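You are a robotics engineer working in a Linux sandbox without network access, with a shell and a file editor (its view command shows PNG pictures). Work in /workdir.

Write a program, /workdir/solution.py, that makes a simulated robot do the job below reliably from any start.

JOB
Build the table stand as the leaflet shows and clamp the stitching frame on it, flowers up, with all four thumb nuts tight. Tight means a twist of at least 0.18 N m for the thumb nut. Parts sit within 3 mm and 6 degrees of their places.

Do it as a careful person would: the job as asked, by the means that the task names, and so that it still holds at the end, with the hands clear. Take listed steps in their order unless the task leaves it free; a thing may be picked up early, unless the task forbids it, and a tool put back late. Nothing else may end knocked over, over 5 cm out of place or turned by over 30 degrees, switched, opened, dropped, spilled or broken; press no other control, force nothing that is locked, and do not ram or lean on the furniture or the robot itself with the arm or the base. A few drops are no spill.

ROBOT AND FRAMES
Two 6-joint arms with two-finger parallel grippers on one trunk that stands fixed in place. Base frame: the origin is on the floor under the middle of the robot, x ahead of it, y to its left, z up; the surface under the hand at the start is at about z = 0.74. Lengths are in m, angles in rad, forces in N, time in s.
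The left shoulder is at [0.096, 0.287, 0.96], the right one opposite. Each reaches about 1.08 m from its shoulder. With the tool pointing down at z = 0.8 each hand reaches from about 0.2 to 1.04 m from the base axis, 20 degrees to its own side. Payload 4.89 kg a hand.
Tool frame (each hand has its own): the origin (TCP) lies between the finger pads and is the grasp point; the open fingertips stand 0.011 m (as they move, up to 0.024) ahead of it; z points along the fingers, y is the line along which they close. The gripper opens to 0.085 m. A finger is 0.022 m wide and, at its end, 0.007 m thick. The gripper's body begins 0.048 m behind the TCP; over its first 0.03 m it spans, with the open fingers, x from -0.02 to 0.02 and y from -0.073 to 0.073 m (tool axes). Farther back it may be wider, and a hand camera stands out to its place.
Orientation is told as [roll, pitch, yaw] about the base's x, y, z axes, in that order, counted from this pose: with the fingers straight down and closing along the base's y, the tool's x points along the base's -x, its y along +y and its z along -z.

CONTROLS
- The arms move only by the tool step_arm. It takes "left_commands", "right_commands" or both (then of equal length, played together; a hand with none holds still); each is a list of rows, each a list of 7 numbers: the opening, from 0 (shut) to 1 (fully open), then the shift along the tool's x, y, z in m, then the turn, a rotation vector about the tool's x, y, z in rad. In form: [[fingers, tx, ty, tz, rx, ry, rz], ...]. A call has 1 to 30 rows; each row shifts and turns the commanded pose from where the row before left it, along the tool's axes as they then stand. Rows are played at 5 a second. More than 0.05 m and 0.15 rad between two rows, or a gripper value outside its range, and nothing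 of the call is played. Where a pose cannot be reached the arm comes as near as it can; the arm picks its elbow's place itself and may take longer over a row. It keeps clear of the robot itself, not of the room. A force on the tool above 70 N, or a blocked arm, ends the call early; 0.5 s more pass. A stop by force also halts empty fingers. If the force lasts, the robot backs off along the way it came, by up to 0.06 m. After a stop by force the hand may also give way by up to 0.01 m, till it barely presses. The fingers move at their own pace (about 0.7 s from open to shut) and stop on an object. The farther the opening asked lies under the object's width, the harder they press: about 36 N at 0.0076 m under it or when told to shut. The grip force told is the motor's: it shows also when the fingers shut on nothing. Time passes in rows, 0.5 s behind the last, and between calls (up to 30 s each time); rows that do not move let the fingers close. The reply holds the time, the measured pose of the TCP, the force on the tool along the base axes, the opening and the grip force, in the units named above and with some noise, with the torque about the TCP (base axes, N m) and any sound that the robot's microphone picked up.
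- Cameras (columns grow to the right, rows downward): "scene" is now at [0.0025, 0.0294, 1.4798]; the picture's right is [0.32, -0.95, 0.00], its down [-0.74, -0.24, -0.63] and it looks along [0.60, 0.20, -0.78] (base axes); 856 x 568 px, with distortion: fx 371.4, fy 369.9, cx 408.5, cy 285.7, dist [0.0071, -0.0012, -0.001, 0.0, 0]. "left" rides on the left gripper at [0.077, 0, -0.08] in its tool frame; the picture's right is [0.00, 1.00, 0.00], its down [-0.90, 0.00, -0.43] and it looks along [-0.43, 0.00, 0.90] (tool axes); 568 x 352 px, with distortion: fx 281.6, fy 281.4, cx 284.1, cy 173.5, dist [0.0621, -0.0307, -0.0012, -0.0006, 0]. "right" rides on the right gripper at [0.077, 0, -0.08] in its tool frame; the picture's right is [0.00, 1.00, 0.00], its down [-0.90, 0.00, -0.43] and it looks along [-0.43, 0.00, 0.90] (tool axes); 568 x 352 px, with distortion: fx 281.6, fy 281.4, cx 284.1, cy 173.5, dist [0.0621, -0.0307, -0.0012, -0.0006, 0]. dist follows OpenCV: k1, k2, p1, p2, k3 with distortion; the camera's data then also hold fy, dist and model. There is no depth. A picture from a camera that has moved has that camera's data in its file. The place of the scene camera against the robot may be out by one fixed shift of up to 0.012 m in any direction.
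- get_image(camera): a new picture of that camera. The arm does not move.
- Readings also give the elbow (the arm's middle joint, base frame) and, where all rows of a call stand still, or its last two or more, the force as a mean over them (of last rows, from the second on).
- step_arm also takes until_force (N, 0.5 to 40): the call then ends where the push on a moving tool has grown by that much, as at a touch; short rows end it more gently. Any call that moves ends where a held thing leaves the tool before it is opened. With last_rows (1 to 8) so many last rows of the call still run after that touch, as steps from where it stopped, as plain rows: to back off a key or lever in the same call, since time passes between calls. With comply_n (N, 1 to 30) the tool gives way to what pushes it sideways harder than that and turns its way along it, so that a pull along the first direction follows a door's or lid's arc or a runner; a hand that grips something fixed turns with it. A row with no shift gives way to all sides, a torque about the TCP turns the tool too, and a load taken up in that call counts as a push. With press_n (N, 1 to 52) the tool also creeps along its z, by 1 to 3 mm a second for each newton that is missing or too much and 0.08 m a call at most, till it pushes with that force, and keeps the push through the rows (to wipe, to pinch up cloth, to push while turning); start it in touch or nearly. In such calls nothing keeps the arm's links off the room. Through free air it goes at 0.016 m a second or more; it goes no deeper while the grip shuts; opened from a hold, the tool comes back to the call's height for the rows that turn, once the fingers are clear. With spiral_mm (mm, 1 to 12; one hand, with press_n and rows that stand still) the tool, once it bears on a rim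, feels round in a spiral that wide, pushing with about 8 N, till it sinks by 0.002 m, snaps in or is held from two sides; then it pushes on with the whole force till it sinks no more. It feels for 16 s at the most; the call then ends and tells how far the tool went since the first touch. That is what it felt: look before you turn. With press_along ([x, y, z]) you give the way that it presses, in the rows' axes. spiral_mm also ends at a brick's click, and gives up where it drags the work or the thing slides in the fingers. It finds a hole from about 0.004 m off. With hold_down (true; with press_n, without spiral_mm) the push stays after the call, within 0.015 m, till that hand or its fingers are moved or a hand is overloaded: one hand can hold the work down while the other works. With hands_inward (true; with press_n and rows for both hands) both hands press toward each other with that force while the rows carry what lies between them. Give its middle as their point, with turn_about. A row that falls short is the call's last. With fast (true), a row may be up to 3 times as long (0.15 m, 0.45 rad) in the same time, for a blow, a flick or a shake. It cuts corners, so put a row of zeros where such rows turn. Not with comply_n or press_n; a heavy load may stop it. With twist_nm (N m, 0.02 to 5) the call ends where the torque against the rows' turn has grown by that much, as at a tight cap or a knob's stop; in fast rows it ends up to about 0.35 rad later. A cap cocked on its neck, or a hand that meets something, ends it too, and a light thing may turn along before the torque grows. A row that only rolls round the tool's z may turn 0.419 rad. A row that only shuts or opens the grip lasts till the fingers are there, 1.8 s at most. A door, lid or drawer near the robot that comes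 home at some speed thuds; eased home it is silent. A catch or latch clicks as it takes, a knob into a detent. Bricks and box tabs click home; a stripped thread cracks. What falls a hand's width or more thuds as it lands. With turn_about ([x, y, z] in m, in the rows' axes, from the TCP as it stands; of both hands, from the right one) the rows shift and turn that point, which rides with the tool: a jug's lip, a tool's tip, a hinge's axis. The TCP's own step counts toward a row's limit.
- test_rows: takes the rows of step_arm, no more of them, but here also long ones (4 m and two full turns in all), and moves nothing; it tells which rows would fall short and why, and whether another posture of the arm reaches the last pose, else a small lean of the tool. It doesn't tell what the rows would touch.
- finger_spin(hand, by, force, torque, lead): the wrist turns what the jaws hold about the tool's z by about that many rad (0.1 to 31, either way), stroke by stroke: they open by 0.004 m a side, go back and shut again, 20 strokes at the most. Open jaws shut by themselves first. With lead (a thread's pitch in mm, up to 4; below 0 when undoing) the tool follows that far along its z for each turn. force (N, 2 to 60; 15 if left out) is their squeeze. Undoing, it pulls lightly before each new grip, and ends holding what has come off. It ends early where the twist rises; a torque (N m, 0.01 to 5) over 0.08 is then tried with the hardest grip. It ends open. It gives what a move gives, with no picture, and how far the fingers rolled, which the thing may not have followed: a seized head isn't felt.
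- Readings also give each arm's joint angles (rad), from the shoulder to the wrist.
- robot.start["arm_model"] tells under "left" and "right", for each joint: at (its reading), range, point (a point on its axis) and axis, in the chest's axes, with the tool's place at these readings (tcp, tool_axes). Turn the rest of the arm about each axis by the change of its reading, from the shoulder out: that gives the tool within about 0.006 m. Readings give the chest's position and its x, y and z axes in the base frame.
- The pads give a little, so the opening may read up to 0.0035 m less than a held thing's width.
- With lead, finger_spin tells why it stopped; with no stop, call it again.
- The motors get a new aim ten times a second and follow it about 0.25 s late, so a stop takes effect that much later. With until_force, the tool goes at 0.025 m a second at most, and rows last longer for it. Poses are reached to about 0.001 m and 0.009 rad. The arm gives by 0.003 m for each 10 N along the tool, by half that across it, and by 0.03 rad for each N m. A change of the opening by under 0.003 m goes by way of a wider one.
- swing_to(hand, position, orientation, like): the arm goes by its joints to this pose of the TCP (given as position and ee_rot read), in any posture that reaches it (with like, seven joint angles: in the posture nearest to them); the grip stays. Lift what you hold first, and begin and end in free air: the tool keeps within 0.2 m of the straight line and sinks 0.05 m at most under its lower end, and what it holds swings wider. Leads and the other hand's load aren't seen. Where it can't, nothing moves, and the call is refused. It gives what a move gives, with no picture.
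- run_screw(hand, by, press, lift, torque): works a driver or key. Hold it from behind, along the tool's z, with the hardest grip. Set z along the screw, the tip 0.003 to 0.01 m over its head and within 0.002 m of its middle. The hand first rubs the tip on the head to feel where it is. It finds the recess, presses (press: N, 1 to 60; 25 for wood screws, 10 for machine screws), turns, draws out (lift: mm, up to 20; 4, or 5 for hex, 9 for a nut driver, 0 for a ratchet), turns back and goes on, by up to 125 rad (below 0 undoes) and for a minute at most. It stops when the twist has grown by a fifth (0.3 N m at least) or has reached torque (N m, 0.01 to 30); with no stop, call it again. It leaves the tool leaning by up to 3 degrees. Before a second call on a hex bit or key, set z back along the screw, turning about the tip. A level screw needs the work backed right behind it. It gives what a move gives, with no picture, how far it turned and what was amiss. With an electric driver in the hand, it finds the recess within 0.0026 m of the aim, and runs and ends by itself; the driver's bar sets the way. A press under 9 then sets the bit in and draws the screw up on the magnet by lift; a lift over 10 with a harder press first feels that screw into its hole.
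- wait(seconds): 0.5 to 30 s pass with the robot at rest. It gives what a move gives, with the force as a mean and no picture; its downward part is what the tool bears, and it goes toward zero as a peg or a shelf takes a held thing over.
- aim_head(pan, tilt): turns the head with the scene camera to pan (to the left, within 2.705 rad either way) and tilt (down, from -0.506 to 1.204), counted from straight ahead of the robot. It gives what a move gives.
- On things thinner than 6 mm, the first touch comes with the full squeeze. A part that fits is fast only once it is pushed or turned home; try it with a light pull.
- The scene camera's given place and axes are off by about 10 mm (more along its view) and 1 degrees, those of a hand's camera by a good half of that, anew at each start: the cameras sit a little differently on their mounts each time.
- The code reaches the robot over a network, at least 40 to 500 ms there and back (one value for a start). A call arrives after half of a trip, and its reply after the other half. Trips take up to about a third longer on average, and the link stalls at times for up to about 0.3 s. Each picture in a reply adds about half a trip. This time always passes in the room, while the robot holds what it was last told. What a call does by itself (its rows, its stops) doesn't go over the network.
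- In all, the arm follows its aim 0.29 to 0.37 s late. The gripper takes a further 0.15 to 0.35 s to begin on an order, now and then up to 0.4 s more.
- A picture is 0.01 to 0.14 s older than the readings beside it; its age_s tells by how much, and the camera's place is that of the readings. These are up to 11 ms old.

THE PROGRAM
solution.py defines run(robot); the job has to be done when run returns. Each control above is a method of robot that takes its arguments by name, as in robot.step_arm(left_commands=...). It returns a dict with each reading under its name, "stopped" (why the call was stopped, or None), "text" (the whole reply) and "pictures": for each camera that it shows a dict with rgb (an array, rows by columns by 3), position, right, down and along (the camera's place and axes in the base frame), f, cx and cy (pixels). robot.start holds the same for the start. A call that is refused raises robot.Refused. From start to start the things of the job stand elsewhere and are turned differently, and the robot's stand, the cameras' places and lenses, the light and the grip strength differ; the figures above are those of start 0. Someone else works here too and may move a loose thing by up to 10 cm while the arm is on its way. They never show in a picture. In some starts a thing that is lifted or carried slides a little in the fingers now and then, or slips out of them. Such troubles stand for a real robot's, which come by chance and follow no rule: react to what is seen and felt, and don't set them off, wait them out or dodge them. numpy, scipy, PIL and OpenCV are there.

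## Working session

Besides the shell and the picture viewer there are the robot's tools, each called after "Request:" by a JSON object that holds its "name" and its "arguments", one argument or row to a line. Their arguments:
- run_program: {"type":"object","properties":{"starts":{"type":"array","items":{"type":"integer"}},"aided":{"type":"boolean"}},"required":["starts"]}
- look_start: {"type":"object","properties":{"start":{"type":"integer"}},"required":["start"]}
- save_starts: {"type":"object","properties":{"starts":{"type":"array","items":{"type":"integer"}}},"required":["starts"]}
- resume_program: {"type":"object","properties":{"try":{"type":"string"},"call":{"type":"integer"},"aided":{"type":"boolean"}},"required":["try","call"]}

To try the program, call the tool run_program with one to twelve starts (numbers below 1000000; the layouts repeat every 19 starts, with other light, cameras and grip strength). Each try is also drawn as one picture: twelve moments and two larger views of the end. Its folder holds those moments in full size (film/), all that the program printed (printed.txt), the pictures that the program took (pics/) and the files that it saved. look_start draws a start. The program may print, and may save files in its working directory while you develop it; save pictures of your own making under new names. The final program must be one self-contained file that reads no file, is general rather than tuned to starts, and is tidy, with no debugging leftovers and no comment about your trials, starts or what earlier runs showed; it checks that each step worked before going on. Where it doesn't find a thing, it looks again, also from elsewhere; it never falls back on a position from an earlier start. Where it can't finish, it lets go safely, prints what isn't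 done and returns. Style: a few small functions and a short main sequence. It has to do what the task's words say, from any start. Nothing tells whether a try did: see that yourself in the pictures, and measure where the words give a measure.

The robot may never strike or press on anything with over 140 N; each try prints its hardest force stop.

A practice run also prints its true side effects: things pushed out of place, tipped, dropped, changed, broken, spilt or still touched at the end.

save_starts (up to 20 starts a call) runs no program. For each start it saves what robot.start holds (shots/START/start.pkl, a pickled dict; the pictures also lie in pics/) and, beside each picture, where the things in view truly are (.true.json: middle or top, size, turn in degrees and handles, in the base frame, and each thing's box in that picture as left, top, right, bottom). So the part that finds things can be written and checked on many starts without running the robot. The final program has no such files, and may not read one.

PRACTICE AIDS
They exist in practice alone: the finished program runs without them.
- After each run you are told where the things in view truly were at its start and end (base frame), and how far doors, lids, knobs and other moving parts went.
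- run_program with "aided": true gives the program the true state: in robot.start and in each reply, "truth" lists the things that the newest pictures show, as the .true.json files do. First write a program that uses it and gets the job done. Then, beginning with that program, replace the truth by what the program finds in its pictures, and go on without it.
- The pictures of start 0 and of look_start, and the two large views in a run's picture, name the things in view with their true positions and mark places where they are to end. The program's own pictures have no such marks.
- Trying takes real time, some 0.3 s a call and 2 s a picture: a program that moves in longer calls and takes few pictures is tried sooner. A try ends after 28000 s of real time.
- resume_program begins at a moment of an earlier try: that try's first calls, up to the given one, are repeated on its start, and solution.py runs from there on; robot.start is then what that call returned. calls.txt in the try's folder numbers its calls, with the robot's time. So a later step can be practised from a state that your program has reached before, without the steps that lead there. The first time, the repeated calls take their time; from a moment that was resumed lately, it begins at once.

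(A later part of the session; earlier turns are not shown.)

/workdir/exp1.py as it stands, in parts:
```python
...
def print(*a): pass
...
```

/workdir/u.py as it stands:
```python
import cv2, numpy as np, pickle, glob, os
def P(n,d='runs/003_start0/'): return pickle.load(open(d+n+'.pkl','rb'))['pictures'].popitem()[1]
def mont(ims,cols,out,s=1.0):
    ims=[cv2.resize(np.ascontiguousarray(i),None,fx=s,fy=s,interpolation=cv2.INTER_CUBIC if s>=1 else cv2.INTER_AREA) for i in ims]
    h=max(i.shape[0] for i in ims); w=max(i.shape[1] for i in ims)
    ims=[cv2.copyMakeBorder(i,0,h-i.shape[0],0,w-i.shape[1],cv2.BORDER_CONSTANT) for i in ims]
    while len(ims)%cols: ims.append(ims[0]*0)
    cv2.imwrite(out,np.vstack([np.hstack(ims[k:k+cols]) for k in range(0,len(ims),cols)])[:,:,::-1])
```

```bash
cd /workdir && for s in 312; do echo "#### $s"; cat runs/026_start$s/printed.txt | tail -5; grep -v 'mount \[\|miss\|review\|travel\| pic \|====\|recall' runs/026_start$s/log.txt | cut -c1-200 | awk '/^side bar/{f=1} /^thumb nut/{f=0} f' | head -130; done
```

```text
#### 312
solution.py:1693: UserWarning: Gimbal lock detected. Setting third angle to zero since it is not possible to uniquely determine all angles.
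  keep_trying(lambda: step(bench, kind, place), lambda: recover(bench), 6)
solution.py:1190: UserWarning: Gimbal lock detected. Setting third angle to zero since it is not possible to uniquely determine all angles.
  found = mosaic.search(model, outline, self.rests(kind, dropped), others, len(lost), enough)
the stand is built and the frame is clamped
side bar [120.0, 0.0, 112.0, 0.0, 0.0, 0.0] True 0.32 left [645.7, 431.4, 738.7, 0.0, 0.0, -4.2] [-15.0, 0.0, 25.8, 180.0, 0.0, 90.0] 0.057 
  seen 0.89 [0.3, -0.3, 0.0, 0.0, 0.0, 0.0]
  gripped 38.5 of 39.0 [-0.6 -0.1 -1. ] 357.8 30.6
DROP side bar [554.6, -3.7, 979.8, -179.8, 0.2, -2.4]
SETBACK dev drop
  search side bar 12 2 [(0.57, [534.0, 52.0, 774.0, 0.0, -45.0, 96.0]), (0.35, [630.0, -178.0, 780.0, 180.0, 0.0, 180.0])]
  search side bar 12 2 [(0.59, [534.0, 52.0, 774.0, 0.0, -45.0, 96.0]), (0.58, [830.0, 462.0, 780.0, -180.0, 0.0, -90.0])]
  search side bar 12 2 [(0.59, [534.0, 52.0, 774.0, 0.0, -45.0, 96.0]), (0.58, [830.0, 462.0, 780.0, -180.0, 0.0, -90.0])]
  search side bar 156 0 [(0.79, [535.0, 40.0, 786.0, 180.0, -55.0, 96.0]), (0.39, [721.0, -168.0, 820.0, 148.0, -3.0, -0.0])]
side bar [120.0, 0.0, 112.0, 0.0, 0.0, 0.0] True 0.32 left [831.8, 454.2, 738.7, 0.0, 0.0, -90.2] [-15.0, -0.0, 25.8, 180.0, 0.0, -90.0] 0.057 
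  seen 0.9 [0.0, 0.1, 0.0, 0.0, 0.0, -0.0]
  gripped 38.5 of 39.0 [-0.8  0.1 -0.8] 491.4 30.9
  stand 0.79 259 [0.06, -0.18, 0.0, 0.0, 0.0, -0.07]
  in hand 0.81 [-0.4, 0.4, 0.0, -0.0, 0.0, 0.1] of 0.81 0.81 0.81
  seat 0.0 0 [0.0, 0.0, 0.0, 0.0, 0.0, 0.0]
    peck 0 [-0.14, 0.18, 39.6, 0.04, 0.51, 0.14] F [-0.5  0.2  2.7] M [ 0.05  0.3  -0.03] 502.8
    peck 1 [-0.34, 0.48, 39.1, 0.05, 0.69, 0.14] F [-0.9 -0.2  3. ] M [0.01 0.23 0.01] 506.2
    peck 2 [0.06, -0.72, 38.0, 0.15, 0.28, 0.14] F [ 0.2  0.6 -0.7] M [0.02 0.04 0.02] 509.6
    lower [-0.12, 0.19, -0.1, 0.13, -0.35, 0.14] [0.1 0.9 4.1] [ 0.06 -0.28 -0.01] 513.7 False
    borne True -0.10125646539560496
  placed side bar 0.86 [0.7, -0.2, 0.0, 0.0, 0.0, 0.1] of 0.86 0.86
side bar [-120.0, 0.0, 112.0, 0.0, 0.0, 180.0] False 1.19 left [535.2, 40.3, 785.8, 180.0, -54.9, 96.1] [-0.0, -9.7, 34.3, -90.0, 90.0, 0.0] 0.037 [715.4, 393.9, 752.5, 0.0, -45.0, 60.0]
  seen 0.83 [0.1, 0.6, 0.1, -0.0, -0.0, 0.0]
  gripped 19.8 of 19.4 [-0.5  1.6 -0.7] 545.6 31.0
   lift aside 0.03 0.7853981633974483
   TEXT step_arm ['heard: thud']
DROP side bar [719.6, 394.9, 1038.2, 136.0, -5.2, -34.3]
SETBACK dev drop
  search side bar 18 2 [(0.72, [728.0, 391.0, 739.0, 0.0, 0.0, -92.0]), (0.54, [471.0, 441.0, 758.0, 179.0, 90.0, 0.0])]
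side bar [-120.0, 0.0, 112.0, 0.0, 0.0, 180.0] True 0.61 left [728.4, 390.6, 738.7, 0.0, 0.0, -91.7] [-15.0, 0.0, 25.8, 180.0, 0.0, 90.0] 0.057 
  seen 0.71 [0.1, -1.4, 0.0, -0.0, 0.0, -0.2]
  gripped 40.1 of 39.0 [ 0.1  0.1 -0.5] 619.1 30.2
  stand 0.76 257 [0.26, 0.41, 0.0, 0.0, 0.0, -0.02]
  in hand 0.68 [1.9, -0.7, -2.0, 0.0, -0.0, 0.0] of 0.55 0.68 0.68
  seat 0.0 0 [-0.0, 0.0, 0.0, 0.0, 0.0, -0.0]
    peck 0 [0.41, 0.91, 40.84, -0.33, -0.04, -0.24] F [-0.8  0.6  7.5] M [-0.02 -0.01  0.02] 633.9
    peck 1 [-0.79, 0.81, 38.14, -0.26, 0.35, -0.24] F [ 0.7 -0.1  1.5] M [0.01 0.23 0.02] 637.3
    peck 2 [0.11, -0.39, 37.64, -0.22, -0.05, -0.24] F [ 0.7  0.2 -0.1] M [0.04 0.01 0.02] 640.7
    lower [0.08, -0.23, -1.06, -0.18, -0.57, -0.24] [-1.2 -0.1  1.6] [-0.01 -0.3  -0.02] 644.8 False
   stopped stopped in row 3 (left hand): the force on the tool changed by as much as was asked; the commanded p [-0.1 -0.4  0.4] [538.2, 236.5, 873.2, -179.9, 0.8, 177.6] 0.0388
    borne True -1.9558501352293645
  placed side bar 0.79 [-0.6, -0.8, 0.0, 0.0, 0.0, -0.2] of 0.79 0.8
frame [0.0, 0.0, 124.0, 0.0, 0.0, 0.0] True 0.17 left [503.5, 440.8, 738.7, 0.0, 0.0, -88.5] [-40.0, 67.0, 29.4, 180.0, 0.0, 180.0] 0.034 
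  seen 0.79 [0.2, 0.5, 0.0, 0.0, 0.0, 0.1]
  gripped 16.0 of 16.0 [ 0.7  0.6 -0.4] 660.6 31.4
   stopped stopped in row 9 (left hand): the held thing left the tool; the commanded pose is now the measured o [-0.6  0.9 -0.2] [453.7, 368.5, 960.3, -179.4, -0.5, 90.1] 0.0001
SETBACK the frame slipped out
  search frame 3 2 [(0.83, [466.0, 457.0, 739.0, 0.0, 0.0, -85.0])]
frame [0.0, 0.0, 124.0, 0.0, 0.0, 0.0] True 0.17 left [465.7, 456.8, 738.7, 0.0, 0.0, -85.3] [-40.0, -67.0, 29.4, 180.0, 0.0, 180.0] 0.034 
  seen 0.75 [0.3, 0.2, 0.0, 0.0, 0.0, 0.0]
  gripped 16.0 of 16.0 [ 0.3 -0.5  0.3] 704.7 30.6
  stand 0.78 118 [1.15, -0.59, 0.0, 0.0, 0.0, 0.03]
  in hand 0.79 [-0.1, 0.2, -2.5, -0.8, 0.0, 0.1] of 0.71 0.79 0.79
  seat 0.8 77 [0.03, -0.11, 0.0, 0.0, 0.0, -0.0]
    peck 0 [0.21, -0.07, 5.32, 0.51, -0.05, 0.02] F [-1.7  0.1  5.2] M [ 0.24 -0.01  0.04] 715.5
    peck 1 [0.21, 0.73, 5.32, 0.51, -0.05, 0.02] F [-0.2  0.2  3.5] M [ 0.15 -0.01  0.02] 718.9
    peck 2 [-1.29, -0.47, 5.72, 0.13, 0.36, -0.1] F [-1.5 -1.   6. ] M [-0.02  0.2   0.01] 722.3
    peck 3 [0.81, -1.27, 5.12, 0.4, -0.05, -0.04] F [-1.   0.5  3.6] M [ 0.08 -0.01 -0.01] 725.9
    peck 4 [-0.39, 1.23, 5.42, 0.4, -0.05, 0.02] F [-0.8 -0.4  5.1] M [0.11 0.06 0.05] 729.2
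    peck 5 [-0.39, -1.87, 5.22, 0.4, -0.05, 0.02] F [-1.5 -0.6  4.2] M [0.18 0.02 0.05] 732.7
    peck 6 [1.11, 0.63, 5.42, 0.34, -0.05, 0.02] F [-0.5 -0.9  6.4] M [ 0.11 -0.01  0.01] 736.0
    peck 7 [-0.69, 1.13, 5.32, 0.34, -0.05, 0.02] F [-1.4 -0.1  5.9] M [ 0.12 -0.04  0.02] 739.4
    peck 8 [0.21, -2.77, 5.32, 0.34, -0.05, -0.04] F [-0.7 -0.4  6.2] M [0.13 0.04 0.02] 742.9
  stand 0.75 102 [-0.66, 0.43, 0.0, 0.0, 0.0, -0.08]
  in hand 0.72 [-0.1, 0.0, -0.0, -0.6, -0.0, -0.2] of 0.72 0.73 0.73
  seat 0.69 39 [-0.21, 0.22, 0.0, 0.0, 0.0, -0.0]
    peck 0 [-0.52, -0.04, 5.32, 0.23, -0.06, 0.17] F [-0.8 -0.1  4.8] M [0.04 0.02 0.04] 750.8
    peck 1 [-0.42, 1.06, 5.32, 0.23, -0.12, 0.29] F [-0.6 -0.2  4.6] M [0.01 0.   0.07] 754.1
    peck 2 [-0.92, -0.44, 5.12, 0.23, -0.12, 0.29] F [-0.3 -1.1  5.6] M [ 0.01 -0.03  0.02] 757.5
    peck 3 [0.68, -0.94, 4.92, 0.11, -0.11, 0.17] F [-0.7  1.   5.8] M [ 0.01 -0.04  0.02] 760.9
    peck 4 [-0.12, 2.06, 5.32, 0.12, -0.05, 0.17] F [-1.1 -0.2  4. ] M [-0.03 -0.01 -0.04] 764.3
    peck 5 [-0.12, -1.94, 5.22, 0.11, -0.11, 0.17] F [-0.1  0.6  5. ] M [ 0.04  0.01 -0.05] 767.7
    peck 6 [1.58, 0.56, 5.12, 0.11, -0.11, 0.17] F [-0.6  0.2  5.1] M [-0.02  0.03  0.  ] 771.1
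    peck 7 [-0.92, 1.46, 5.72, 0.01, 0.29, 0.35] F [-0.5 -2.3  6.7] M [-0.08  0.26  0.07] 774.5
    peck 8 [0.18, -2.54, 5.32, 0.11, -0.11, 0.23] F [-0.4  0.   5.6] M [0.   0.02 0.02] 777.8
  stand 0.76 102 [-0.32, -0.03, 0.0, 0.0, 0.0, 0.0]
  in hand 0.71 [-0.0, 0.1, -0.0, 0.0, 0.0, -0.0] of 0.71 0.68 0.73
  seat 0.6 47 [-0.24, 0.28, 0.0, 0.0, 0.0, -0.01]
    peck 0 [0.35, 0.19, 5.22, 0.11, -0.1, 0.26] F [-0.3  0.3  3.2] M [0.01 0.06 0.05] 785.8
    peck 1 [0.55, 0.29, 5.32, 0.11, -0.1, 0.26] F [-0.5  0.1  3.8] M [ 0.01 -0.05  0.01] 789.2
    peck 2 [-0.65, -0.31, 5.22, 0.12, -0.04, 0.54] F [-1.6 -0.2  3.4] M [0.03 0.05 0.19] 792.5
    peck 3 [0.75, -1.01, 5.32, 0.11, -0.16, 0.2] F [ 0.1 -0.5  3.5] M [-0.02 -0.03 -0.04] 795.9
    peck 4 [0.55, 1.79, 4.02, 0.12, -0.04, 0.2] F [-0.1 -0.7  3.5] M [-0.05  0.03  0.03] 799.3
   stopped stopped in row 3 (left hand): the force on the tool changed by as much as was asked; the commanded p [0.5 0.3 2. ] [614.6, 156.4, 894.2, -178.6, 0.0, 87.9] 0.016
    lower [1.0, -0.4, 4.12, 0.12, -0.04, 0.2] [0.5 0.3 2. ] [ 0.   -0.07 -0.02] 800.7 True
    lower [0.8, -0.3, 3.92, -0.0, -0.15, 0.2] [ 1.  -1.5 10.7] [0.03 0.03 0.  ] 802.4 False
    borne True 3.9165476199796156
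  stand 0.78 107 [0.22, 0.08, 0.0, 0.0, 0.0, -0.01]
  in hand 0.72 [-0.1, -0.1, 2.8, 1.3, 1.4, -0.1] of 0.65 0.67 0.72
  seat 0.72 63 [-0.01, 0.23, 0.0, 0.0, 0.0, -0.02]
    peck 0 [-0.23, 0.08, 2.47, 0.16, 0.5, 0.11] F [0.3 0.7 0. ] M [ 0.1   0.24 -0.05] 809.2
    peck 1 [0.47, 0.98, 2.77, 0.05, 0.44, 0.23] F [-0.4  0.3  0.1] M [0.  0.1 0. ] 812.6
    lower [0.04, 0.2, 1.37, 0.13, -0.3, 0.25] [ 0.7 -0.6  3.6] [0.27 0.02 0.03] 814.3 False
    borne True 1.3723644611751684
  placed frame 0.6 [-1.2, -0.0, 0.0, 0.0, 0.0, -0.1] of 0.6 0.75
toe clamp [115.0, 86.0, 128.0, 0.0, 0.0, 0.0] True 0.32 left [550.9, -136.9, 738.7, 0.0, 0.0, -126.7] [9.0, -0.0, 29.1, 180.0, 0.0, -90.0] 0.042 
  seen 0.86 [0.2, 0.4, 0.0, 0.0, 0.0, -0.3]
  gripped 24.1 of 24.0 [ 0.1 -0.3 -0.5] 830.7 30.2
  stand 0.68 236 [-0.66, 0.08, 0.0, 0.0, 0.0, -0.02]
  in hand 0.8 [0.3, 0.1, 0.0, 0.0, 0.0, -0.0] of 0.8 0.81 0.82
  seat 0.52 30 [0.22, 0.02, -0.0, 0.0, 0.0, -0.0]
    peck 0 [-0.16, 0.6, 22.2, -0.12, 0.01, -0.03] F [-0.6  1.2 -0.2] M [ 0.03  0.03 -0.01] 840.2
    lower [0.23, 0.25, -0.0, 0.0, 0.12, -0.03] [0.2 0.2 2.9] [0.02 0.   0.02] 843.1 False
    borne True -2.1111014048003085e-06
  placed toe clamp 0.61 [-0.3, -0.3, 0.0, 0.0, 0.0, 0.0] of 0.61 0.54
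toe clamp [-115.0, 86.0, 128.0, 0.0, 0.0, 0.0] True 0.49 left [415.2, -358.7, 738.7, 0.0, 0.0, 46.5] [9.0, -0.0, 29.1, 180.0, 0.0, -90.0] 0.042 
  seen 0.78 [-0.6, 0.3, 0.0, 0.0, 0.0, -0.5]
  gripped 24.4 of 24.0 [ 0.   0.8 -0.4] 864.4 30.9
  stand 0.73 227 [0.0, 0.43, 0.0, 0.0, 0.0, -0.23]
  in hand 0.83 [-0.4, 0.3, 0.0, -0.0, 0.0, 0.1] of 0.83 0.84 0.85
  seat 0.39 28 [-0.16, -0.01, -0.0, 0.0, 0.0, -0.0]
    peck 0 [-0.32, -0.82, 21.3, -0.1, 0.0, 0.18] F [ 0.2 -0.9 -0.2] M [-0.03 -0.02 -0.01] 880.4
   stopped stopped in row 9 (left hand): the force on the tool changed by as much as was asked; the commanded p [ 0.8 -0.2  1.9] [644.4, 227.3, 899.9, -179.9, 0.0, 177.8] 0.0244
    lower [-0.22, -0.8, 3.8, -0.1, 0.0, 0.18] [ 0.8 -0.2  1.9] [ 0.03  0.03 -0.01] 883.0 True
    lower [0.58, -0.3, 2.8, 0.03, 0.29, 0.24] [-1.8  0.5 11.6] [0.11 0.3  0.03] 884.7 False
    borne True 2.799933828218082
  placed toe clamp 0.55 [0.5, 1.2, 0.0, 0.0, 0.0, 0.1] of 0.55 0.5
toe clamp [115.0, -86.0, 128.0, 0.0, 0.0, 180.0] True 0.42 right [572.8, -326.0, 738.7, 0.0, 0.0, -159.7] [-9.0, 0.0, 29.1, 180.0, 0.0, 90.0] 0.042 
  seen 0.86 [0.1, -0.7, 0.0, 0.0, 0.0, 0.2]
  gripped 23.7 of 24.0 [-0.1  0.3 -0.2] 905.5 30.7
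  stand 0.63 628 [-0.06, 0.43, 0.0, 0.0, 0.0, 0.32]
  in hand 0.65 [0.0, 0.4, 0.0, -0.0, -0.0, -0.0] of 0.65 0.67 0.71
  seat 0.8 84 [-0.03, 0.04, -0.0, 0.0, 0.0, 0.0]
    peck 0 [0.39, 0.7, 21.8, -0.19, 0.24, -0.12] F [-0.2 -0.6 -0.3] M [-0.01  0.03 -0.03] 917.4
    lower [0.58, -0.11, -0.0, -0.09, 0.0, -0.12] [-0.8 -0.6  3.2] [ 0.07 -0.09  0.02] 920.3 False
    borne True -0.00020479081674906752
  placed toe clamp 0.61 [0.8, -0.0, 0.0, 0.0, 0.0, 0.4] of 0.61 0.62
toe clamp [-115.0, -86.0, 128.0, 0.0, 0.0, 180.0] True 0.42 right [842.9, -220.9, 738.7, 0.0, 0.0, 174.4] [9.0, -0.0, 29.1, 180.0, 0.0, -90.0] 0.042 
  seen 0.85 [-0.5, 0.4, 0.0, 0.0, 0.0, -0.4]
  gripped 23.9 of 24.0 [-0.3  0.4  1. ] 936.0 30.7
```

```bash
cd /workdir && for s in 309 301; do echo "#### $s"; grep -v 'mount \[\|miss\|review\|travel\| pic \|====\|recall\|peck\|lower\|borne\|  seat\|  stand\|  tip\|stopped stopped in row.*changed' runs/026_start$s/log.txt | cut -c1-220 | awk '/^leg/{f=1} f' | head -70; done
```

```text
#### 309
leg [115.0, 97.0, 7.0, 0.0, 0.0, 0.0] True 0.08 left [651.4, -116.7, 744.2, 0.0, 0.0, 91.1] [-0.0, 0.0, 103.1, 180.0, 0.0, 180.0] 0.042 
  seen 0.81 [1.0, -0.4, 0.0, 0.0, 0.0, 0.3]
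  gripped 24.2 of 24.0 [ 0.3  0.4 -0.4] 165.8 22.1
   TEXT step_arm ['heard: thud']
DROP leg [661.3, -63.4, 1039.1, -179.9, -0.1, -109.6]
SETBACK dev drop
  search leg 4 5 [(0.37, [709.0, -126.0, 773.0, 90.0, 0.0, 2.0]), (0.36, [826.0, 44.0, 751.0, 90.0, 0.0, -178.0]), (0.33, [824.0, 82.0, 773.0, 90.0, 0.0, -170.0])]
  search leg 4 5 [(0.42, [550.0, 541.0, 773.0, 90.0, 0.0, -5.0]), (0.42, [419.0, 503.0, 773.0, 90.0, 0.0, 172.0]), (0.36, [421.0, 651.0, 773.0, 90.0, 0.0, 85.0])]
  search leg 4 5 [(0.42, [550.0, 541.0, 773.0, 90.0, 0.0, -5.0]), (0.42, [419.0, 503.0, 773.0, 90.0, 0.0, 172.0]), (0.36, [421.0, 651.0, 773.0, 90.0, 0.0, 85.0])]
  search leg 52 1 [(0.35, [721.0, -237.0, 768.0, 80.0, -1.0, -176.0]), (0.35, [827.0, 188.0, 767.0, 98.0, -16.0, -2.0]), (0.3, [713.0, -112.0, 768.0, 59.0, -0.0, 2.0])]
TRUTH 55 {'name': 'stand leg', 'centre': [0.65, -0.038, 0.82], 'size': [0.024, 0.024, 0.148], 'yaw': -89.0, 'tilt': 11, 'foot_top_z': [0.745, 0.895]}
TRUTH 94 {'name': 'stand leg', 'centre': [0.661, -0.076, 0.816], 'size': [0.024, 0.024, 0.148], 'yaw': -85.0, 'tilt': 38, 'foot_top_z': [0.748, 0.883]}
leg [115.0, 97.0, 7.0, 0.0, 0.0, 0.0] True 0.0 left [649.0, 17.1, 744.2, 0.0, 0.0, 90.6] [-0.0, -0.0, 103.1, 180.0, 0.0, -90.0] 0.042 
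  seen 0.76 [0.2, 0.8, 0.0, 0.0, 0.0, 1.0]
SETBACK the left arm was stopped: stopped in row 3 (left hand): the force on the tool changed by as much as was asked; the commanded pose now lies on the row'
  search leg 4 5 [(0.39, [814.0, 293.0, 751.0, 90.0, 0.0, 3.0]), (0.35, [826.0, 87.0, 773.0, 90.0, 0.0, -169.0]), (0.34, [710.0, -110.0, 773.0, 90.0, 0.0, 1.0])]
  search leg 4 5 [(0.44, [415.0, 463.0, 773.0, 90.0, 0.0, 172.0]), (0.43, [551.0, 591.0, 773.0, 90.0, 0.0, -3.0]), (0.41, [424.0, 498.0, 739.0, 0.0, 0.0, 91.0])]
  search leg 4 5 [(0.44, [415.0, 463.0, 773.0, 90.0, 0.0, 172.0]), (0.43, [551.0, 591.0, 773.0, 90.0, 0.0, -3.0]), (0.41, [424.0, 498.0, 739.0, 0.0, 0.0, 91.0])]
  search leg 52 1 [(0.37, [828.0, 222.0, 756.0, 84.0, -19.0, 2.0]), (0.32, [708.0, -114.0, 835.0, 123.0, -7.0, 7.0]), (0.32, [809.0, 176.0, 823.0, 125.0, -15.0, -0.0])]
TRUTH 56 {'name': 'stand leg', 'centre': [0.65, -0.039, 0.82], 'size': [0.024, 0.024, 0.148], 'yaw': -89.0, 'tilt': 10, 'foot_top_z': [0.745, 0.895]}
TRUTH 95 {'name': 'stand leg', 'centre': [0.661, -0.077, 0.816], 'size': [0.024, 0.024, 0.148], 'yaw': -84.0, 'tilt': 37, 'foot_top_z': [0.748, 0.884]}
leg [115.0, 97.0, 7.0, 0.0, 0.0, 0.0] True 0.0 left [649.0, 17.1, 744.2, 0.0, 0.0, 91.9] [0.0, 0.0, 103.1, 180.0, 0.0, 90.0] 0.042 
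  seen 0.75 [-0.1, 0.0, 0.0, 0.0, 0.0, -0.4]
SETBACK the left arm was stopped: stopped in row 3 (left hand): the force on the tool changed by as much as was asked; the commanded pose now lies on the row'
  search leg 4 5 [(0.38, [814.0, 293.0, 751.0, 90.0, 0.0, 3.0]), (0.33, [710.0, -110.0, 773.0, 90.0, 0.0, 0.0])]
  search leg 4 5 [(0.45, [549.0, 540.0, 773.0, 90.0, -0.0, -4.0]), (0.44, [426.0, 565.0, 773.0, 90.0, 0.0, -3.0]), (0.37, [421.0, 660.0, 773.0, 90.0, 0.0, 83.0])]
  search leg 4 5 [(0.45, [549.0, 540.0, 773.0, 90.0, -0.0, -4.0]), (0.44, [426.0, 565.0, 773.0, 90.0, 0.0, -3.0]), (0.37, [421.0, 660.0, 773.0, 90.0, 0.0, 83.0])]
  search leg 52 1 [(0.3, [717.0, -227.0, 764.0, 68.0, -1.0, -179.0]), (0.3, [716.0, -139.0, 753.0, -6.0, 3.0, -178.0])]
TRUTH 56 {'name': 'stand leg', 'centre': [0.65, -0.039, 0.82], 'size': [0.024, 0.024, 0.148], 'yaw': -89.0, 'tilt': 10, 'foot_top_z': [0.745, 0.895]}
TRUTH 95 {'name': 'stand leg', 'centre': [0.661, -0.077, 0.816], 'size': [0.024, 0.024, 0.148], 'yaw': -83.0, 'tilt': 37, 'foot_top_z': [0.748, 0.884]}
leg [115.0, 97.0, 7.0, 0.0, 0.0, 0.0] True 0.1 right [648.9, 17.1, 744.2, 0.0, 0.0, 91.8] [-0.0, -0.0, 103.1, 180.0, 0.0, -90.0] 0.042 
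  seen 0.72 [-0.8, 0.5, 0.0, 0.0, 0.0, -1.5]
SETBACK the right arm was stopped: stopped in row 3 (right hand): the force on the tool changed by as much as was asked; the commanded pose now lies on the ro
  search leg 4 5 []
  search leg 4 5 [(0.45, [420.0, 502.0, 773.0, 90.0, 0.0, 173.0]), (0.41, [544.0, 448.0, 773.0, 90.0, 0.0, 179.0]), (0.39, [423.0, 495.0, 739.0, 0.0, 0.0, -89.0])]
  search leg 4 5 [(0.45, [420.0, 502.0, 773.0, 90.0, 0.0, 173.0]), (0.41, [544.0, 448.0, 773.0, 90.0, 0.0, 179.0]), (0.39, [423.0, 495.0, 739.0, 0.0, 0.0, -89.0])]
  search leg 52 1 [(0.33, [836.0, 81.0, 759.0, 88.0, 16.0, -173.0]), (0.33, [715.0, -132.0, 755.0, 26.0, -2.0, 2.0]), (0.32, [741.0, -116.0, 773.0, 94.0, 1.0, 1.0])]
TRUTH 56 {'name': 'stand leg', 'centre': [0.65, -0.039, 0.82], 'size': [0.024, 0.024, 0.148], 'yaw': -89.0, 'tilt': 10, 'foot_top_z': [0.745, 0.895]}
TRUTH 95 {'name': 'stand leg', 'centre': [0.662, -0.077, 0.816], 'size': [0.024, 0.024, 0.148], 'yaw': -83.0, 'tilt': 37, 'foot_top_z': [0.748, 0.884]}
leg [115.0, 97.0, 7.0, 0.0, 0.0, 0.0] True 0.1 right [649.0, 16.7, 744.2, 0.0, 0.0, 91.3] [0.0, 0.0, 103.1, 180.0, 0.0, 90.0] 0.042 
  seen 0.67 [0.0, -0.4, 0.0, 0.0, 0.0, 2.7]
SETBACK the right arm was stopped: stopped in row 3 (right hand): the force on the tool changed by as much as was asked; the commanded pose now lies on the ro
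  search leg 4 5 []
  search leg 4 5 [(0.46, [427.0, 601.0, 773.0, 90.0, 0.0, -1.0]), (0.43, [546.0, 447.0, 773.0, 90.0, 0.0, 179.0]), (0.38, [422.0, 660.0, 773.0, 90.0, 0.0, 83.0])]
  search leg 4 5 [(0.46, [427.0, 601.0, 773.0, 90.0, 0.0, -1.0]), (0.43, [546.0, 447.0, 773.0, 90.0, 0.0, 179.0]), (0.38, [422.0, 660.0, 773.0, 90.0, 0.0, 83.0])]
  search leg 52 1 [(0.35, [720.0, -224.0, 773.0, 85.0, -2.0, -176.0])]
TRUTH 56 {'name': 'stand leg', 'centre': [0.65, -0.039, 0.82], 'size': [0.024, 0.024, 0.148], 'yaw': -89.0, 'tilt': 10, 'foot_top_z': [0.745, 0.895]}
TRUTH 95 {'name': 'stand leg', 'centre': [0.662, -0.077, 0.816], 'size': [0.024, 0.024, 0.148], 'yaw': -83.0, 'tilt': 37, 'foot_top_z': [0.748, 0.884]}
leg [115.0, 97.0, 7.0, 0.0, 0.0, 0.0] True 0.11 left [652.7, -183.3, 744.2, 0.0, 0.0, 91.7] [-0.0, -0.0, 103.1, 180.0, 0.0, -90.0] 0.042 
  seen 0.75 [0.4, 0.4, 0.0, 0.0, 0.0, -0.4]
  gripped 23.7 of 24.0 [-0.6  0.3  0.7] 730.5 22.2
  in hand 0.72 [0.1, -0.1, -0.0, 0.0, 0.0, -0.0] of 0.72
    slide -0.5 [0.4 0.2 1.6] True 747.0
  placed leg 0.83 [0.1, 0.1, 0.0, 0.0, 0.0, 0.5] of 0.83 0.83
leg [-115.0, 97.0, 7.0, 0.0, 0.0, 0.0] True 0.18 left [649.2, 16.9, 744.2, 0.0, 0.0, 91.2] [-0.0, 0.0, 103.1, 180.0, 0.0, 180.0] 0.042 
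  seen 0.77 [0.8, 0.0, 0.0, 0.0, 0.0, 0.6]
  gripped 24.1 of 24.0 [-0.7  0.1 -0.3] 767.2 22.8
   TEXT step_arm ['heard: thud']
DROP leg [681.5, 318.2, 1018.8, 180.0, -0.3, -172.5]
SETBACK dev drop
  search leg 4 6 [(0.81, [658.0, 234.0, 773.0, 90.0, -0.0, -9.0]), (0.34, [880.0, 552.0, 773.0, 90.0, 0.0, -72.0]), (0.33, [420.0, 395.0, 751.0, 90.0, 0.0, 175.0])]
  search leg 4 5 [(0.45, [429.0, 607.0, 773.0, 90.0, 0.0, -2.0]), (0.34, [421.0, 655.0, 773.0, 90.0, 0.0, 83.0])]
  search leg 4 5 [(0.45, [429.0, 607.0, 773.0, 90.0, 0.0, -2.0]), (0.34, [421.0, 655.0, 773.0, 90.0, 0.0, 83.0])]
  search leg 52 1 [(0.39, [819.0, 449.0, 764.0, 97.0, -13.0, -2.0]), (0.39, [421.0, 543.0, 746.0, -13.0, -4.0, -176.0]), (0.37, [421.0, 568.0, 754.0, 67.0, 11.0, 3.0])]
TRUTH 155 {'name': 'stand leg', 'centre': [0.65, -0.039, 0.82], 'size': [0.024, 0.024, 0.148], 'yaw': -89.0, 'tilt': 10, 'foot_top_z': [0.745, 0.895]}
TRUTH 190 {'name': 'stand leg', 'centre': [0.662, -0.077, 0.816], 'size': [0.024, 0.024, 0.148], 'yaw': -83.0, 'tilt': 38, 'foot_top_z': [0.748, 0.884]}
leg [-115.0, 97.0, 7.0, 0.0, 0.0, 0.0] False 1.16 left [658.1, 233.5, 773.0, 90.0, 0.0, -9.2] [-88.4, -0.0, -10.8, -72.0, 0.0, -90.0] 0.042 [457.2, -107.7, 751.0, 90.0, 0.0, 150.0]
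  seen 0.76 [0.0, 0.0, -0.7, 0.0, -0.1, -0.0]
  gripped 23.7 of 24.0 [-0.6  0.   0.7] 889.4 22.0
  in hand 0.72 [-0.9, -0.0, -0.0, 0.0, 0.0, -0.0] of 0.72
#### 301
leg [-115.0, 97.0, 7.0, 0.0, 0.0, 0.0] True 0.0 left [696.2, -64.3, 743.7, 0.0, 0.0, 88.6] [-0.0, 0.0, 103.1, 180.0, 0.0, 180.0] 0.042 
  seen 0.8 [-0.2, -0.2, 0.0, 0.0, 0.0, 2.4]
  gripped 24.0 of 24.0 [ 1.4 -1.2  0.1] 233.5 33.8
   TEXT step_arm ['heard: thud, thud']
DROP leg [740.8, 60.9, 1036.3, -179.9, 0.1, -146.3]
SETBACK dev drop
  search leg 4 4 [(0.31, [847.0, 334.0, 750.0, 90.0, 0.0, 1.0])]
  search leg 4 4 [(0.37, [453.0, 465.0, 772.0, 90.0, 0.0, 176.0]), (0.35, [579.0, 427.0, 772.0, 90.0, 0.0, 179.0])]
  search leg 4 4 [(0.37, [453.0, 465.0, 772.0, 90.0, 0.0, 176.0]), (0.35, [579.0, 427.0, 772.0, 90.0, 0.0, 179.0])]
  search leg 52 1 [(0.62, [729.0, 25.0, 749.0, 84.0, 6.0, 118.0]), (0.43, [768.0, -82.0, 777.0, 91.0, -12.0, -1.0])]
nudge left [729.0, 24.7, 748.7, 83.9, 6.4, 117.7] [817.4, 54.5, 789.3, 180.0, -25.8, -64.9] [-16.99  36.21   0.  ]
SETBACK no leg can be taken
  search leg 4 4 [(0.62, [728.0, 19.0, 750.0, 90.0, 0.0, 122.0])]
  search leg 4 4 [(0.63, [728.0, 18.0, 750.0, 90.0, 0.0, 122.0]), (0.38, [452.0, 452.0, 772.0, 90.0, 0.0, 175.0])]
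  search leg 4 2 [(0.63, [728.0, 18.0, 750.0, 90.0, 0.0, 122.0]), (0.38, [452.0, 452.0, 772.0, 90.0, 0.0, 175.0])]
  search leg 52 1 [(0.63, [729.0, 18.0, 750.0, 88.0, 2.0, 123.0]), (0.39, [773.0, -175.0, 776.0, 60.0, 12.0, -180.0])]
SETBACK no leg can be taken
  search leg 4 4 [(0.34, [454.0, 574.0, 772.0, 90.0, 0.0, -2.0]), (0.32, [804.0, 142.0, 750.0, 90.0, -0.0, -174.0])]
  search leg 4 4 [(0.64, [728.0, 18.0, 750.0, 90.0, 0.0, 123.0]), (0.35, [456.0, 524.0, 772.0, 90.0, 0.0, 179.0])]
  search leg 4 2 [(0.64, [728.0, 18.0, 750.0, 90.0, 0.0, 123.0]), (0.35, [456.0, 524.0, 772.0, 90.0, 0.0, 179.0])]
  search leg 52 1 [(0.38, [455.0, 559.0, 756.0, 89.0, 1.0, -1.0]), (0.35, [582.0, 550.0, 765.0, 84.0, -5.0, -2.0])]
SETBACK no leg can be taken
  search leg 4 4 []
  search leg 4 4 [(0.64, [728.0, 19.0, 750.0, 90.0, -0.0, 123.0]), (0.34, [471.0, 656.0, 772.0, 90.0, -0.0, -8.0])]
  search leg 4 2 [(0.64, [728.0, 19.0, 750.0, 90.0, -0.0, 123.0]), (0.34, [471.0, 656.0, 772.0, 90.0, -0.0, -8.0])]
  search leg 52 1 [(0.34, [456.0, 550.0, 756.0, 86.0, 4.0, -1.0]), (0.34, [403.0, 15.0, 741.0, -22.0, 4.0, -2.0])]
SETBACK no leg can be taken
  search leg 4 4 [(0.3, [753.0, 61.0, 750.0, 90.0, 0.0, -89.0])]
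  search leg 4 4 [(0.66, [728.0, 18.0, 750.0, 90.0, 0.0, 123.0]), (0.36, [457.0, 525.0, 772.0, 90.0, 0.0, 180.0])]
  search leg 4 2 [(0.66, [728.0, 18.0, 750.0, 90.0, 0.0, 123.0]), (0.36, [457.0, 525.0, 772.0, 90.0, 0.0, 180.0])]
  search leg 52 1 [(0.36, [456.0, 554.0, 764.0, 73.0, 2.0, -2.0]), (0.34, [454.0, 469.0, 755.0, -1.0, -28.0, -90.0])]
SETBACK no leg can be taken
```

```bash
cd /workdir && for s in 314 303 304; do echo "#### $s"; grep -v 'mount \[\|miss\|review\|travel\| pic \|====\|recall\|peck\|lower\|borne\|  seat\|  stand\|  tip\|stopped stopped in row.*changed' runs/026_start$s/log.txt | cut -c1-220 | tail -32; done
```

```text
#### 314
  gripped 0.1 of 40.0 [0.6 0.2 1. ] 136.8 31.6
SETBACK the pincushion is not in the grip
  search pincushion 11 2 [(0.65, [877.0, -116.0, 759.0, 90.0, 0.0, 29.0]), (0.31, [917.0, 134.0, 796.0, 122.0, 0.0, 126.0])]
  search pincushion 11 2 [(0.44, [876.0, -121.0, 774.0, 122.0, 0.0, 37.0])]
  search pincushion 11 2 [(0.44, [876.0, -121.0, 774.0, 122.0, 0.0, 37.0])]
  search pincushion 131 1 [(0.66, [877.0, -116.0, 760.0, 94.0, -29.0, 27.0])]
pincushion [55.0, -112.0, 9.0, 0.0, 0.0, 0.0] False 1.29 right [877.1, -115.8, 760.4, 93.8, -28.6, 26.7] [24.0, -0.0, 15.7, -86.2, 28.6, 91.8] 0.058 [470.0, 112.2, 742.6, 41.3, -20.9, -157.9]
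  seen 0.63 [0.4, -0.2, 0.4, -0.0, -0.1, 0.0]
  gripped 39.3 of 40.0 [-0.6  0.4  0.4] 274.1 41.7
   TEXT step_arm ['heard: thud, thud']
DROP pincushion [672.8, -4.7, 986.6, 156.2, 7.9, -164.1]
SETBACK dev drop
  search pincushion 11 2 [(0.33, [741.0, -28.0, 783.0, 180.0, 0.0, 5.0])]
  search pincushion 11 2 [(0.35, [740.0, -27.0, 783.0, 180.0, 0.0, 5.0])]
  search pincushion 11 2 [(0.35, [740.0, -27.0, 783.0, 180.0, 0.0, 5.0])]
  search pincushion 131 1 [(0.66, [732.0, -45.0, 786.0, 128.0, 6.0, 161.0])]
SETBACK no pincushion can be taken
  search pincushion 11 2 [(0.38, [740.0, -44.0, 774.0, 122.0, -0.0, 154.0]), (0.33, [731.0, -29.0, 805.0, 180.0, 0.0, 4.0])]
  search pincushion 11 2 [(0.34, [739.0, -27.0, 783.0, 180.0, 0.0, 11.0])]
  search pincushion 11 2 [(0.34, [739.0, -27.0, 783.0, 180.0, 0.0, 11.0])]
  search pincushion 131 1 [(0.64, [732.0, -45.0, 787.0, 130.0, 10.0, 166.0]), (0.34, [759.0, -213.0, 796.0, -148.0, -2.0, -165.0])]
SETBACK no pincushion can be taken
  search pincushion 11 2 [(0.39, [730.0, -29.0, 805.0, 180.0, 0.0, 10.0])]
  search pincushion 11 2 [(0.34, [738.0, -28.0, 783.0, 180.0, 0.0, 8.0])]
  search pincushion 11 2 [(0.34, [738.0, -28.0, 783.0, 180.0, 0.0, 8.0])]
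  search pincushion 131 1 [(0.63, [732.0, -45.0, 787.0, 129.0, -2.0, 155.0]), (0.3, [758.0, -214.0, 805.0, -168.0, 3.0, -160.0])]
SETBACK no pincushion can be taken
  search pincushion 11 2 [(0.41, [736.0, -29.0, 783.0, 180.0, 0.0, 7.0])]
  search pincushion 11 2 [(0.34, [739.0, -27.0, 783.0, 180.0, 0.0, 16.0])]
  search pincushion 11 2 [(0.34, [739.0, -27.0, 783.0, 180.0, 0.0, 16.0])]
  search pincushion 131 1 [(0.64, [732.0, -45.0, 786.0, 129.0, -9.0, 149.0]), (0.33, [759.0, -213.0, 795.0, 170.0, 31.0, 85.0])]
SETBACK no pincushion can be taken
#### 303
DROP chart post [665.9, 106.7, 988.8, 179.8, 6.0, 87.1]
SETBACK dev drop
  search chart post 3 5 [(0.3, [505.0, 8.0, 875.0, 90.0, 0.0, 88.0])]
  search chart post 3 5 [(0.33, [588.0, 3.0, 875.0, 90.0, 0.0, -91.0]), (0.33, [657.0, -405.0, 748.0, 90.0, 0.0, -91.0])]
  search chart post 3 5 [(0.33, [588.0, 3.0, 875.0, 90.0, 0.0, -91.0]), (0.33, [657.0, -405.0, 748.0, 90.0, 0.0, -91.0])]
  search chart post 39 1 [(0.53, [602.0, 174.0, 785.0, 86.0, -11.0, -91.0]), (0.49, [468.0, 154.0, 885.0, 91.0, -3.0, -2.0])]
TRUTH 191 {'name': 'chart post', 'centre': [0.684, 0.073, 0.78], 'size': [0.102, 0.016, 0.157], 'yaw': -79.0, 'tilt': 63, 'foot_top_z': [0.698, 0.861]}
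SETBACK no chart post can be taken
  search chart post 3 5 []
  search chart post 3 5 [(0.35, [491.0, 3.0, 875.0, 90.0, 0.0, 89.0])]
  search chart post 3 5 [(0.35, [491.0, 3.0, 875.0, 90.0, 0.0, 89.0])]
  search chart post 39 1 [(0.51, [601.0, 167.0, 785.0, 84.0, -24.0, -93.0]), (0.5, [461.0, 82.0, 796.0, 92.0, -15.0, 87.0])]
TRUTH 191 {'name': 'chart post', 'centre': [0.684, 0.073, 0.78], 'size': [0.102, 0.016, 0.157], 'yaw': -79.0, 'tilt': 63, 'foot_top_z': [0.698, 0.861]}
SETBACK no chart post can be taken
  search chart post 3 5 []
  search chart post 3 5 [(0.35, [584.0, -147.0, 875.0, 90.0, 0.0, 178.0]), (0.35, [657.0, -404.0, 748.0, 90.0, 0.0, -90.0])]
  search chart post 3 5 [(0.35, [584.0, -147.0, 875.0, 90.0, 0.0, 178.0]), (0.35, [657.0, -404.0, 748.0, 90.0, 0.0, -90.0])]
  search chart post 39 1 [(0.51, [601.0, 158.0, 787.0, 84.0, -29.0, -91.0]), (0.47, [602.0, 185.0, 773.0, 88.0, -5.0, -91.0])]
TRUTH 184 {'name': 'chart post', 'centre': [0.684, 0.073, 0.78], 'size': [0.102, 0.016, 0.157], 'yaw': -79.0, 'tilt': 63, 'foot_top_z': [0.698, 0.861]}
SETBACK no chart post can be taken
  search chart post 3 5 []
  search chart post 3 5 [(0.35, [587.0, 2.0, 875.0, 90.0, 0.0, -90.0]), (0.33, [657.0, -404.0, 748.0, 90.0, 0.0, -90.0])]
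  search chart post 3 5 [(0.35, [587.0, 2.0, 875.0, 90.0, 0.0, -90.0]), (0.33, [657.0, -404.0, 748.0, 90.0, 0.0, -90.0])]
  search chart post 39 1 [(0.41, [473.0, 174.0, 899.0, 90.0, 48.0, -2.0]), (0.38, [617.0, 109.0, 773.0, 80.0, -1.0, -92.0])]
TRUTH 1000 {'name': 'chart post', 'centre': [0.684, 0.073, 0.78], 'size': [0.102, 0.016, 0.157], 'yaw': -79.0, 'tilt': 63, 'foot_top_z': [0.698, 0.861]}
SETBACK no chart post can be taken
  search chart post 3 5 []
  search chart post 3 5 [(0.4, [589.0, 0.0, 875.0, 90.0, 0.0, -92.0]), (0.33, [657.0, -404.0, 748.0, 90.0, 0.0, -90.0])]
  search chart post 3 5 [(0.4, [589.0, 0.0, 875.0, 90.0, 0.0, -92.0]), (0.33, [657.0, -404.0, 748.0, 90.0, 0.0, -90.0])]
  search chart post 39 1 [(0.6, [461.0, 99.0, 786.0, 98.0, 4.0, 87.0]), (0.52, [602.0, 154.0, 797.0, 87.0, -23.0, -91.0])]
TRUTH 147 {'name': 'chart post', 'centre': [0.684, 0.073, 0.78], 'size': [0.102, 0.016, 0.157], 'yaw': -79.0, 'tilt': 63, 'foot_top_z': [0.698, 0.861]}
SETBACK no chart post can be taken
#### 304
  gripped 25.2 of 25.5 [0.5 0.6 0.7] 1420.9 27.9
   stopped stopped in row 18 (left hand): the torque grew by the amount asked; the commanded pose is now the me [-0.5 -0.4  0.3] [534.6, 145.9, 914.8, -179.8, -0.1, 154.0] 0.0252
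TW 0.19 True by 1.67 [-0.5 -0.4  0.3] -0.17
  gripped 26.2 of 25.5 [-2.1 -0.2  0. ] 1433.4 27.9
   stopped stopped in row 5 (left hand): the torque grew by the amount asked; the commanded pose is now the mea [-0.1  0.2  0.4] [533.6, 144.7, 916.9, 179.8, 0.1, -134.3] 0.0257
TW 0.27 True by 0.43 [-0.1  0.2  0.4] -0.16
SETBACK no thumb nut can be taken
  search thumb nut 9 3 [(0.39, [796.0, 159.0, 751.0, 90.0, 0.0, -158.0]), (0.34, [853.0, 177.0, 739.0, 0.0, 0.0, 0.0])]
  search thumb nut 9 3 [(0.33, [791.0, 135.0, 755.0, 180.0, 0.0, -14.0])]
  search thumb nut 9 3 [(0.33, [791.0, 135.0, 755.0, 180.0, 0.0, -14.0])]
  search thumb nut 117 1 [(0.52, [785.0, 146.0, 750.0, 90.0, -15.0, 20.0])]
SETBACK no thumb nut can be taken
  search thumb nut 9 3 [(0.43, [536.0, 141.0, 773.0, 90.0, 0.0, -67.0]), (0.35, [763.0, 153.0, 773.0, 90.0, 0.0, 105.0])]
  search thumb nut 9 3 [(0.33, [788.0, 137.0, 739.0, 0.0, 0.0, 19.0])]
  search thumb nut 9 3 [(0.33, [788.0, 137.0, 739.0, 0.0, 0.0, 19.0])]
  search thumb nut 117 1 [(0.37, [680.0, 108.0, 765.0, 72.0, 11.0, 176.0])]
SETBACK no thumb nut can be taken
  search thumb nut 9 3 [(0.34, [784.0, 156.0, 773.0, 90.0, 0.0, -80.0])]
  search thumb nut 9 3 []
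  search thumb nut 9 3 []
  search thumb nut 117 1 []
SETBACK no thumb nut can be taken
  search thumb nut 9 3 [(0.45, [791.0, 135.0, 739.0, 0.0, 0.0, 2.0]), (0.34, [578.0, 69.0, 739.0, 0.0, 0.0, 1.0])]
  search thumb nut 9 3 [(0.33, [791.0, 135.0, 755.0, 180.0, 0.0, -6.0])]
  search thumb nut 9 3 [(0.33, [791.0, 135.0, 755.0, 180.0, 0.0, -6.0])]
  search thumb nut 117 1 []
SETBACK no thumb nut can be taken
  search thumb nut 9 3 [(0.55, [536.0, 139.0, 773.0, 90.0, 0.0, 119.0]), (0.38, [784.0, 156.0, 773.0, 90.0, 0.0, -84.0])]
  search thumb nut 9 3 [(0.35, [782.0, 140.0, 751.0, 90.0, 0.0, 106.0])]
  search thumb nut 9 3 [(0.35, [782.0, 140.0, 751.0, 90.0, 0.0, 106.0])]
  search thumb nut 117 1 []
SETBACK no thumb nut can be taken
```

```bash
cd /workdir && cat sh.py; ls runs/026_start301/film | head -20; python - <<'E'
from PIL import Image
import glob
ims=[]
for s in (301,309,314,303,304,317):
    f=sorted(glob.glob(f'runs/026_start{s}/film/*'))
    print(s,f[-3:], Image.open(f[-1]).size)
E
```

```text
# sh.py out cols run:n[:cx,cy,r] ... raw crops
import sys,pickle,cv2,numpy as np
from u import mont
ims=[]
for a in sys.argv[3:]:
    f=a.split(':'); p,w=pickle.load(open('runs/%s/st/p%03d.pkl'%(f[0],int(f[1])),'rb')); im=p['rgb']
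    if len(f)>2:
        cx,cy,r=map(int,f[2].split(',')); k=200/r
        im=cv2.warpAffine(im,np.array([[k,0,200-cx*k],[0,k,200-cy*k]]),(400,400),flags=cv2.INTER_CUBIC)
    im=np.ascontiguousarray(im); cv2.putText(im,f[0][4:]+':'+f[1],(3,14),0,.5,(255,255,0),1); ims.append(im)
mont(ims,int(sys.argv[2]),'v/%s.png'%sys.argv[1],1)
00_0s.png
01_34s.png
02_62s.png
03_106s.png
04_154s.png
05_199s.png
06_251s.png
07_363s.png
08_468s.png
09_561s.png
10_726s.png
11_892s.png
301 ['runs/026_start301/film/09_561s.png', 'runs/026_start301/film/10_726s.png', 'runs/026_start301/film/11_892s.png'] (640, 400)
309 ['runs/026_start309/film/09_1234s.png', 'runs/026_start309/film/10_1331s.png', 'runs/026_start309/film/11_1439s.png'] (640, 400)
314 ['runs/026_start314/film/09_505s.png', 'runs/026_start314/film/10_632s.png', 'runs/026_start314/film/11_797s.png'] (640, 400)
303 ['runs/026_start303/film/09_1755s.png', 'runs/026_start303/film/10_1965s.png', 'runs/026_start303/film/11_2361s.png'] (640, 400)
304 ['runs/026_start304/film/09_1472s.png', 'runs/026_start304/film/10_1770s.png', 'runs/026_start304/film/11_1960s.png'] (640, 400)
317 ['runs/026_start317/film/09_1198s.png', 'runs/026_start317/film/10_1322s.png', 'runs/026_start317/film/11_1479s.png'] (640, 400)
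```

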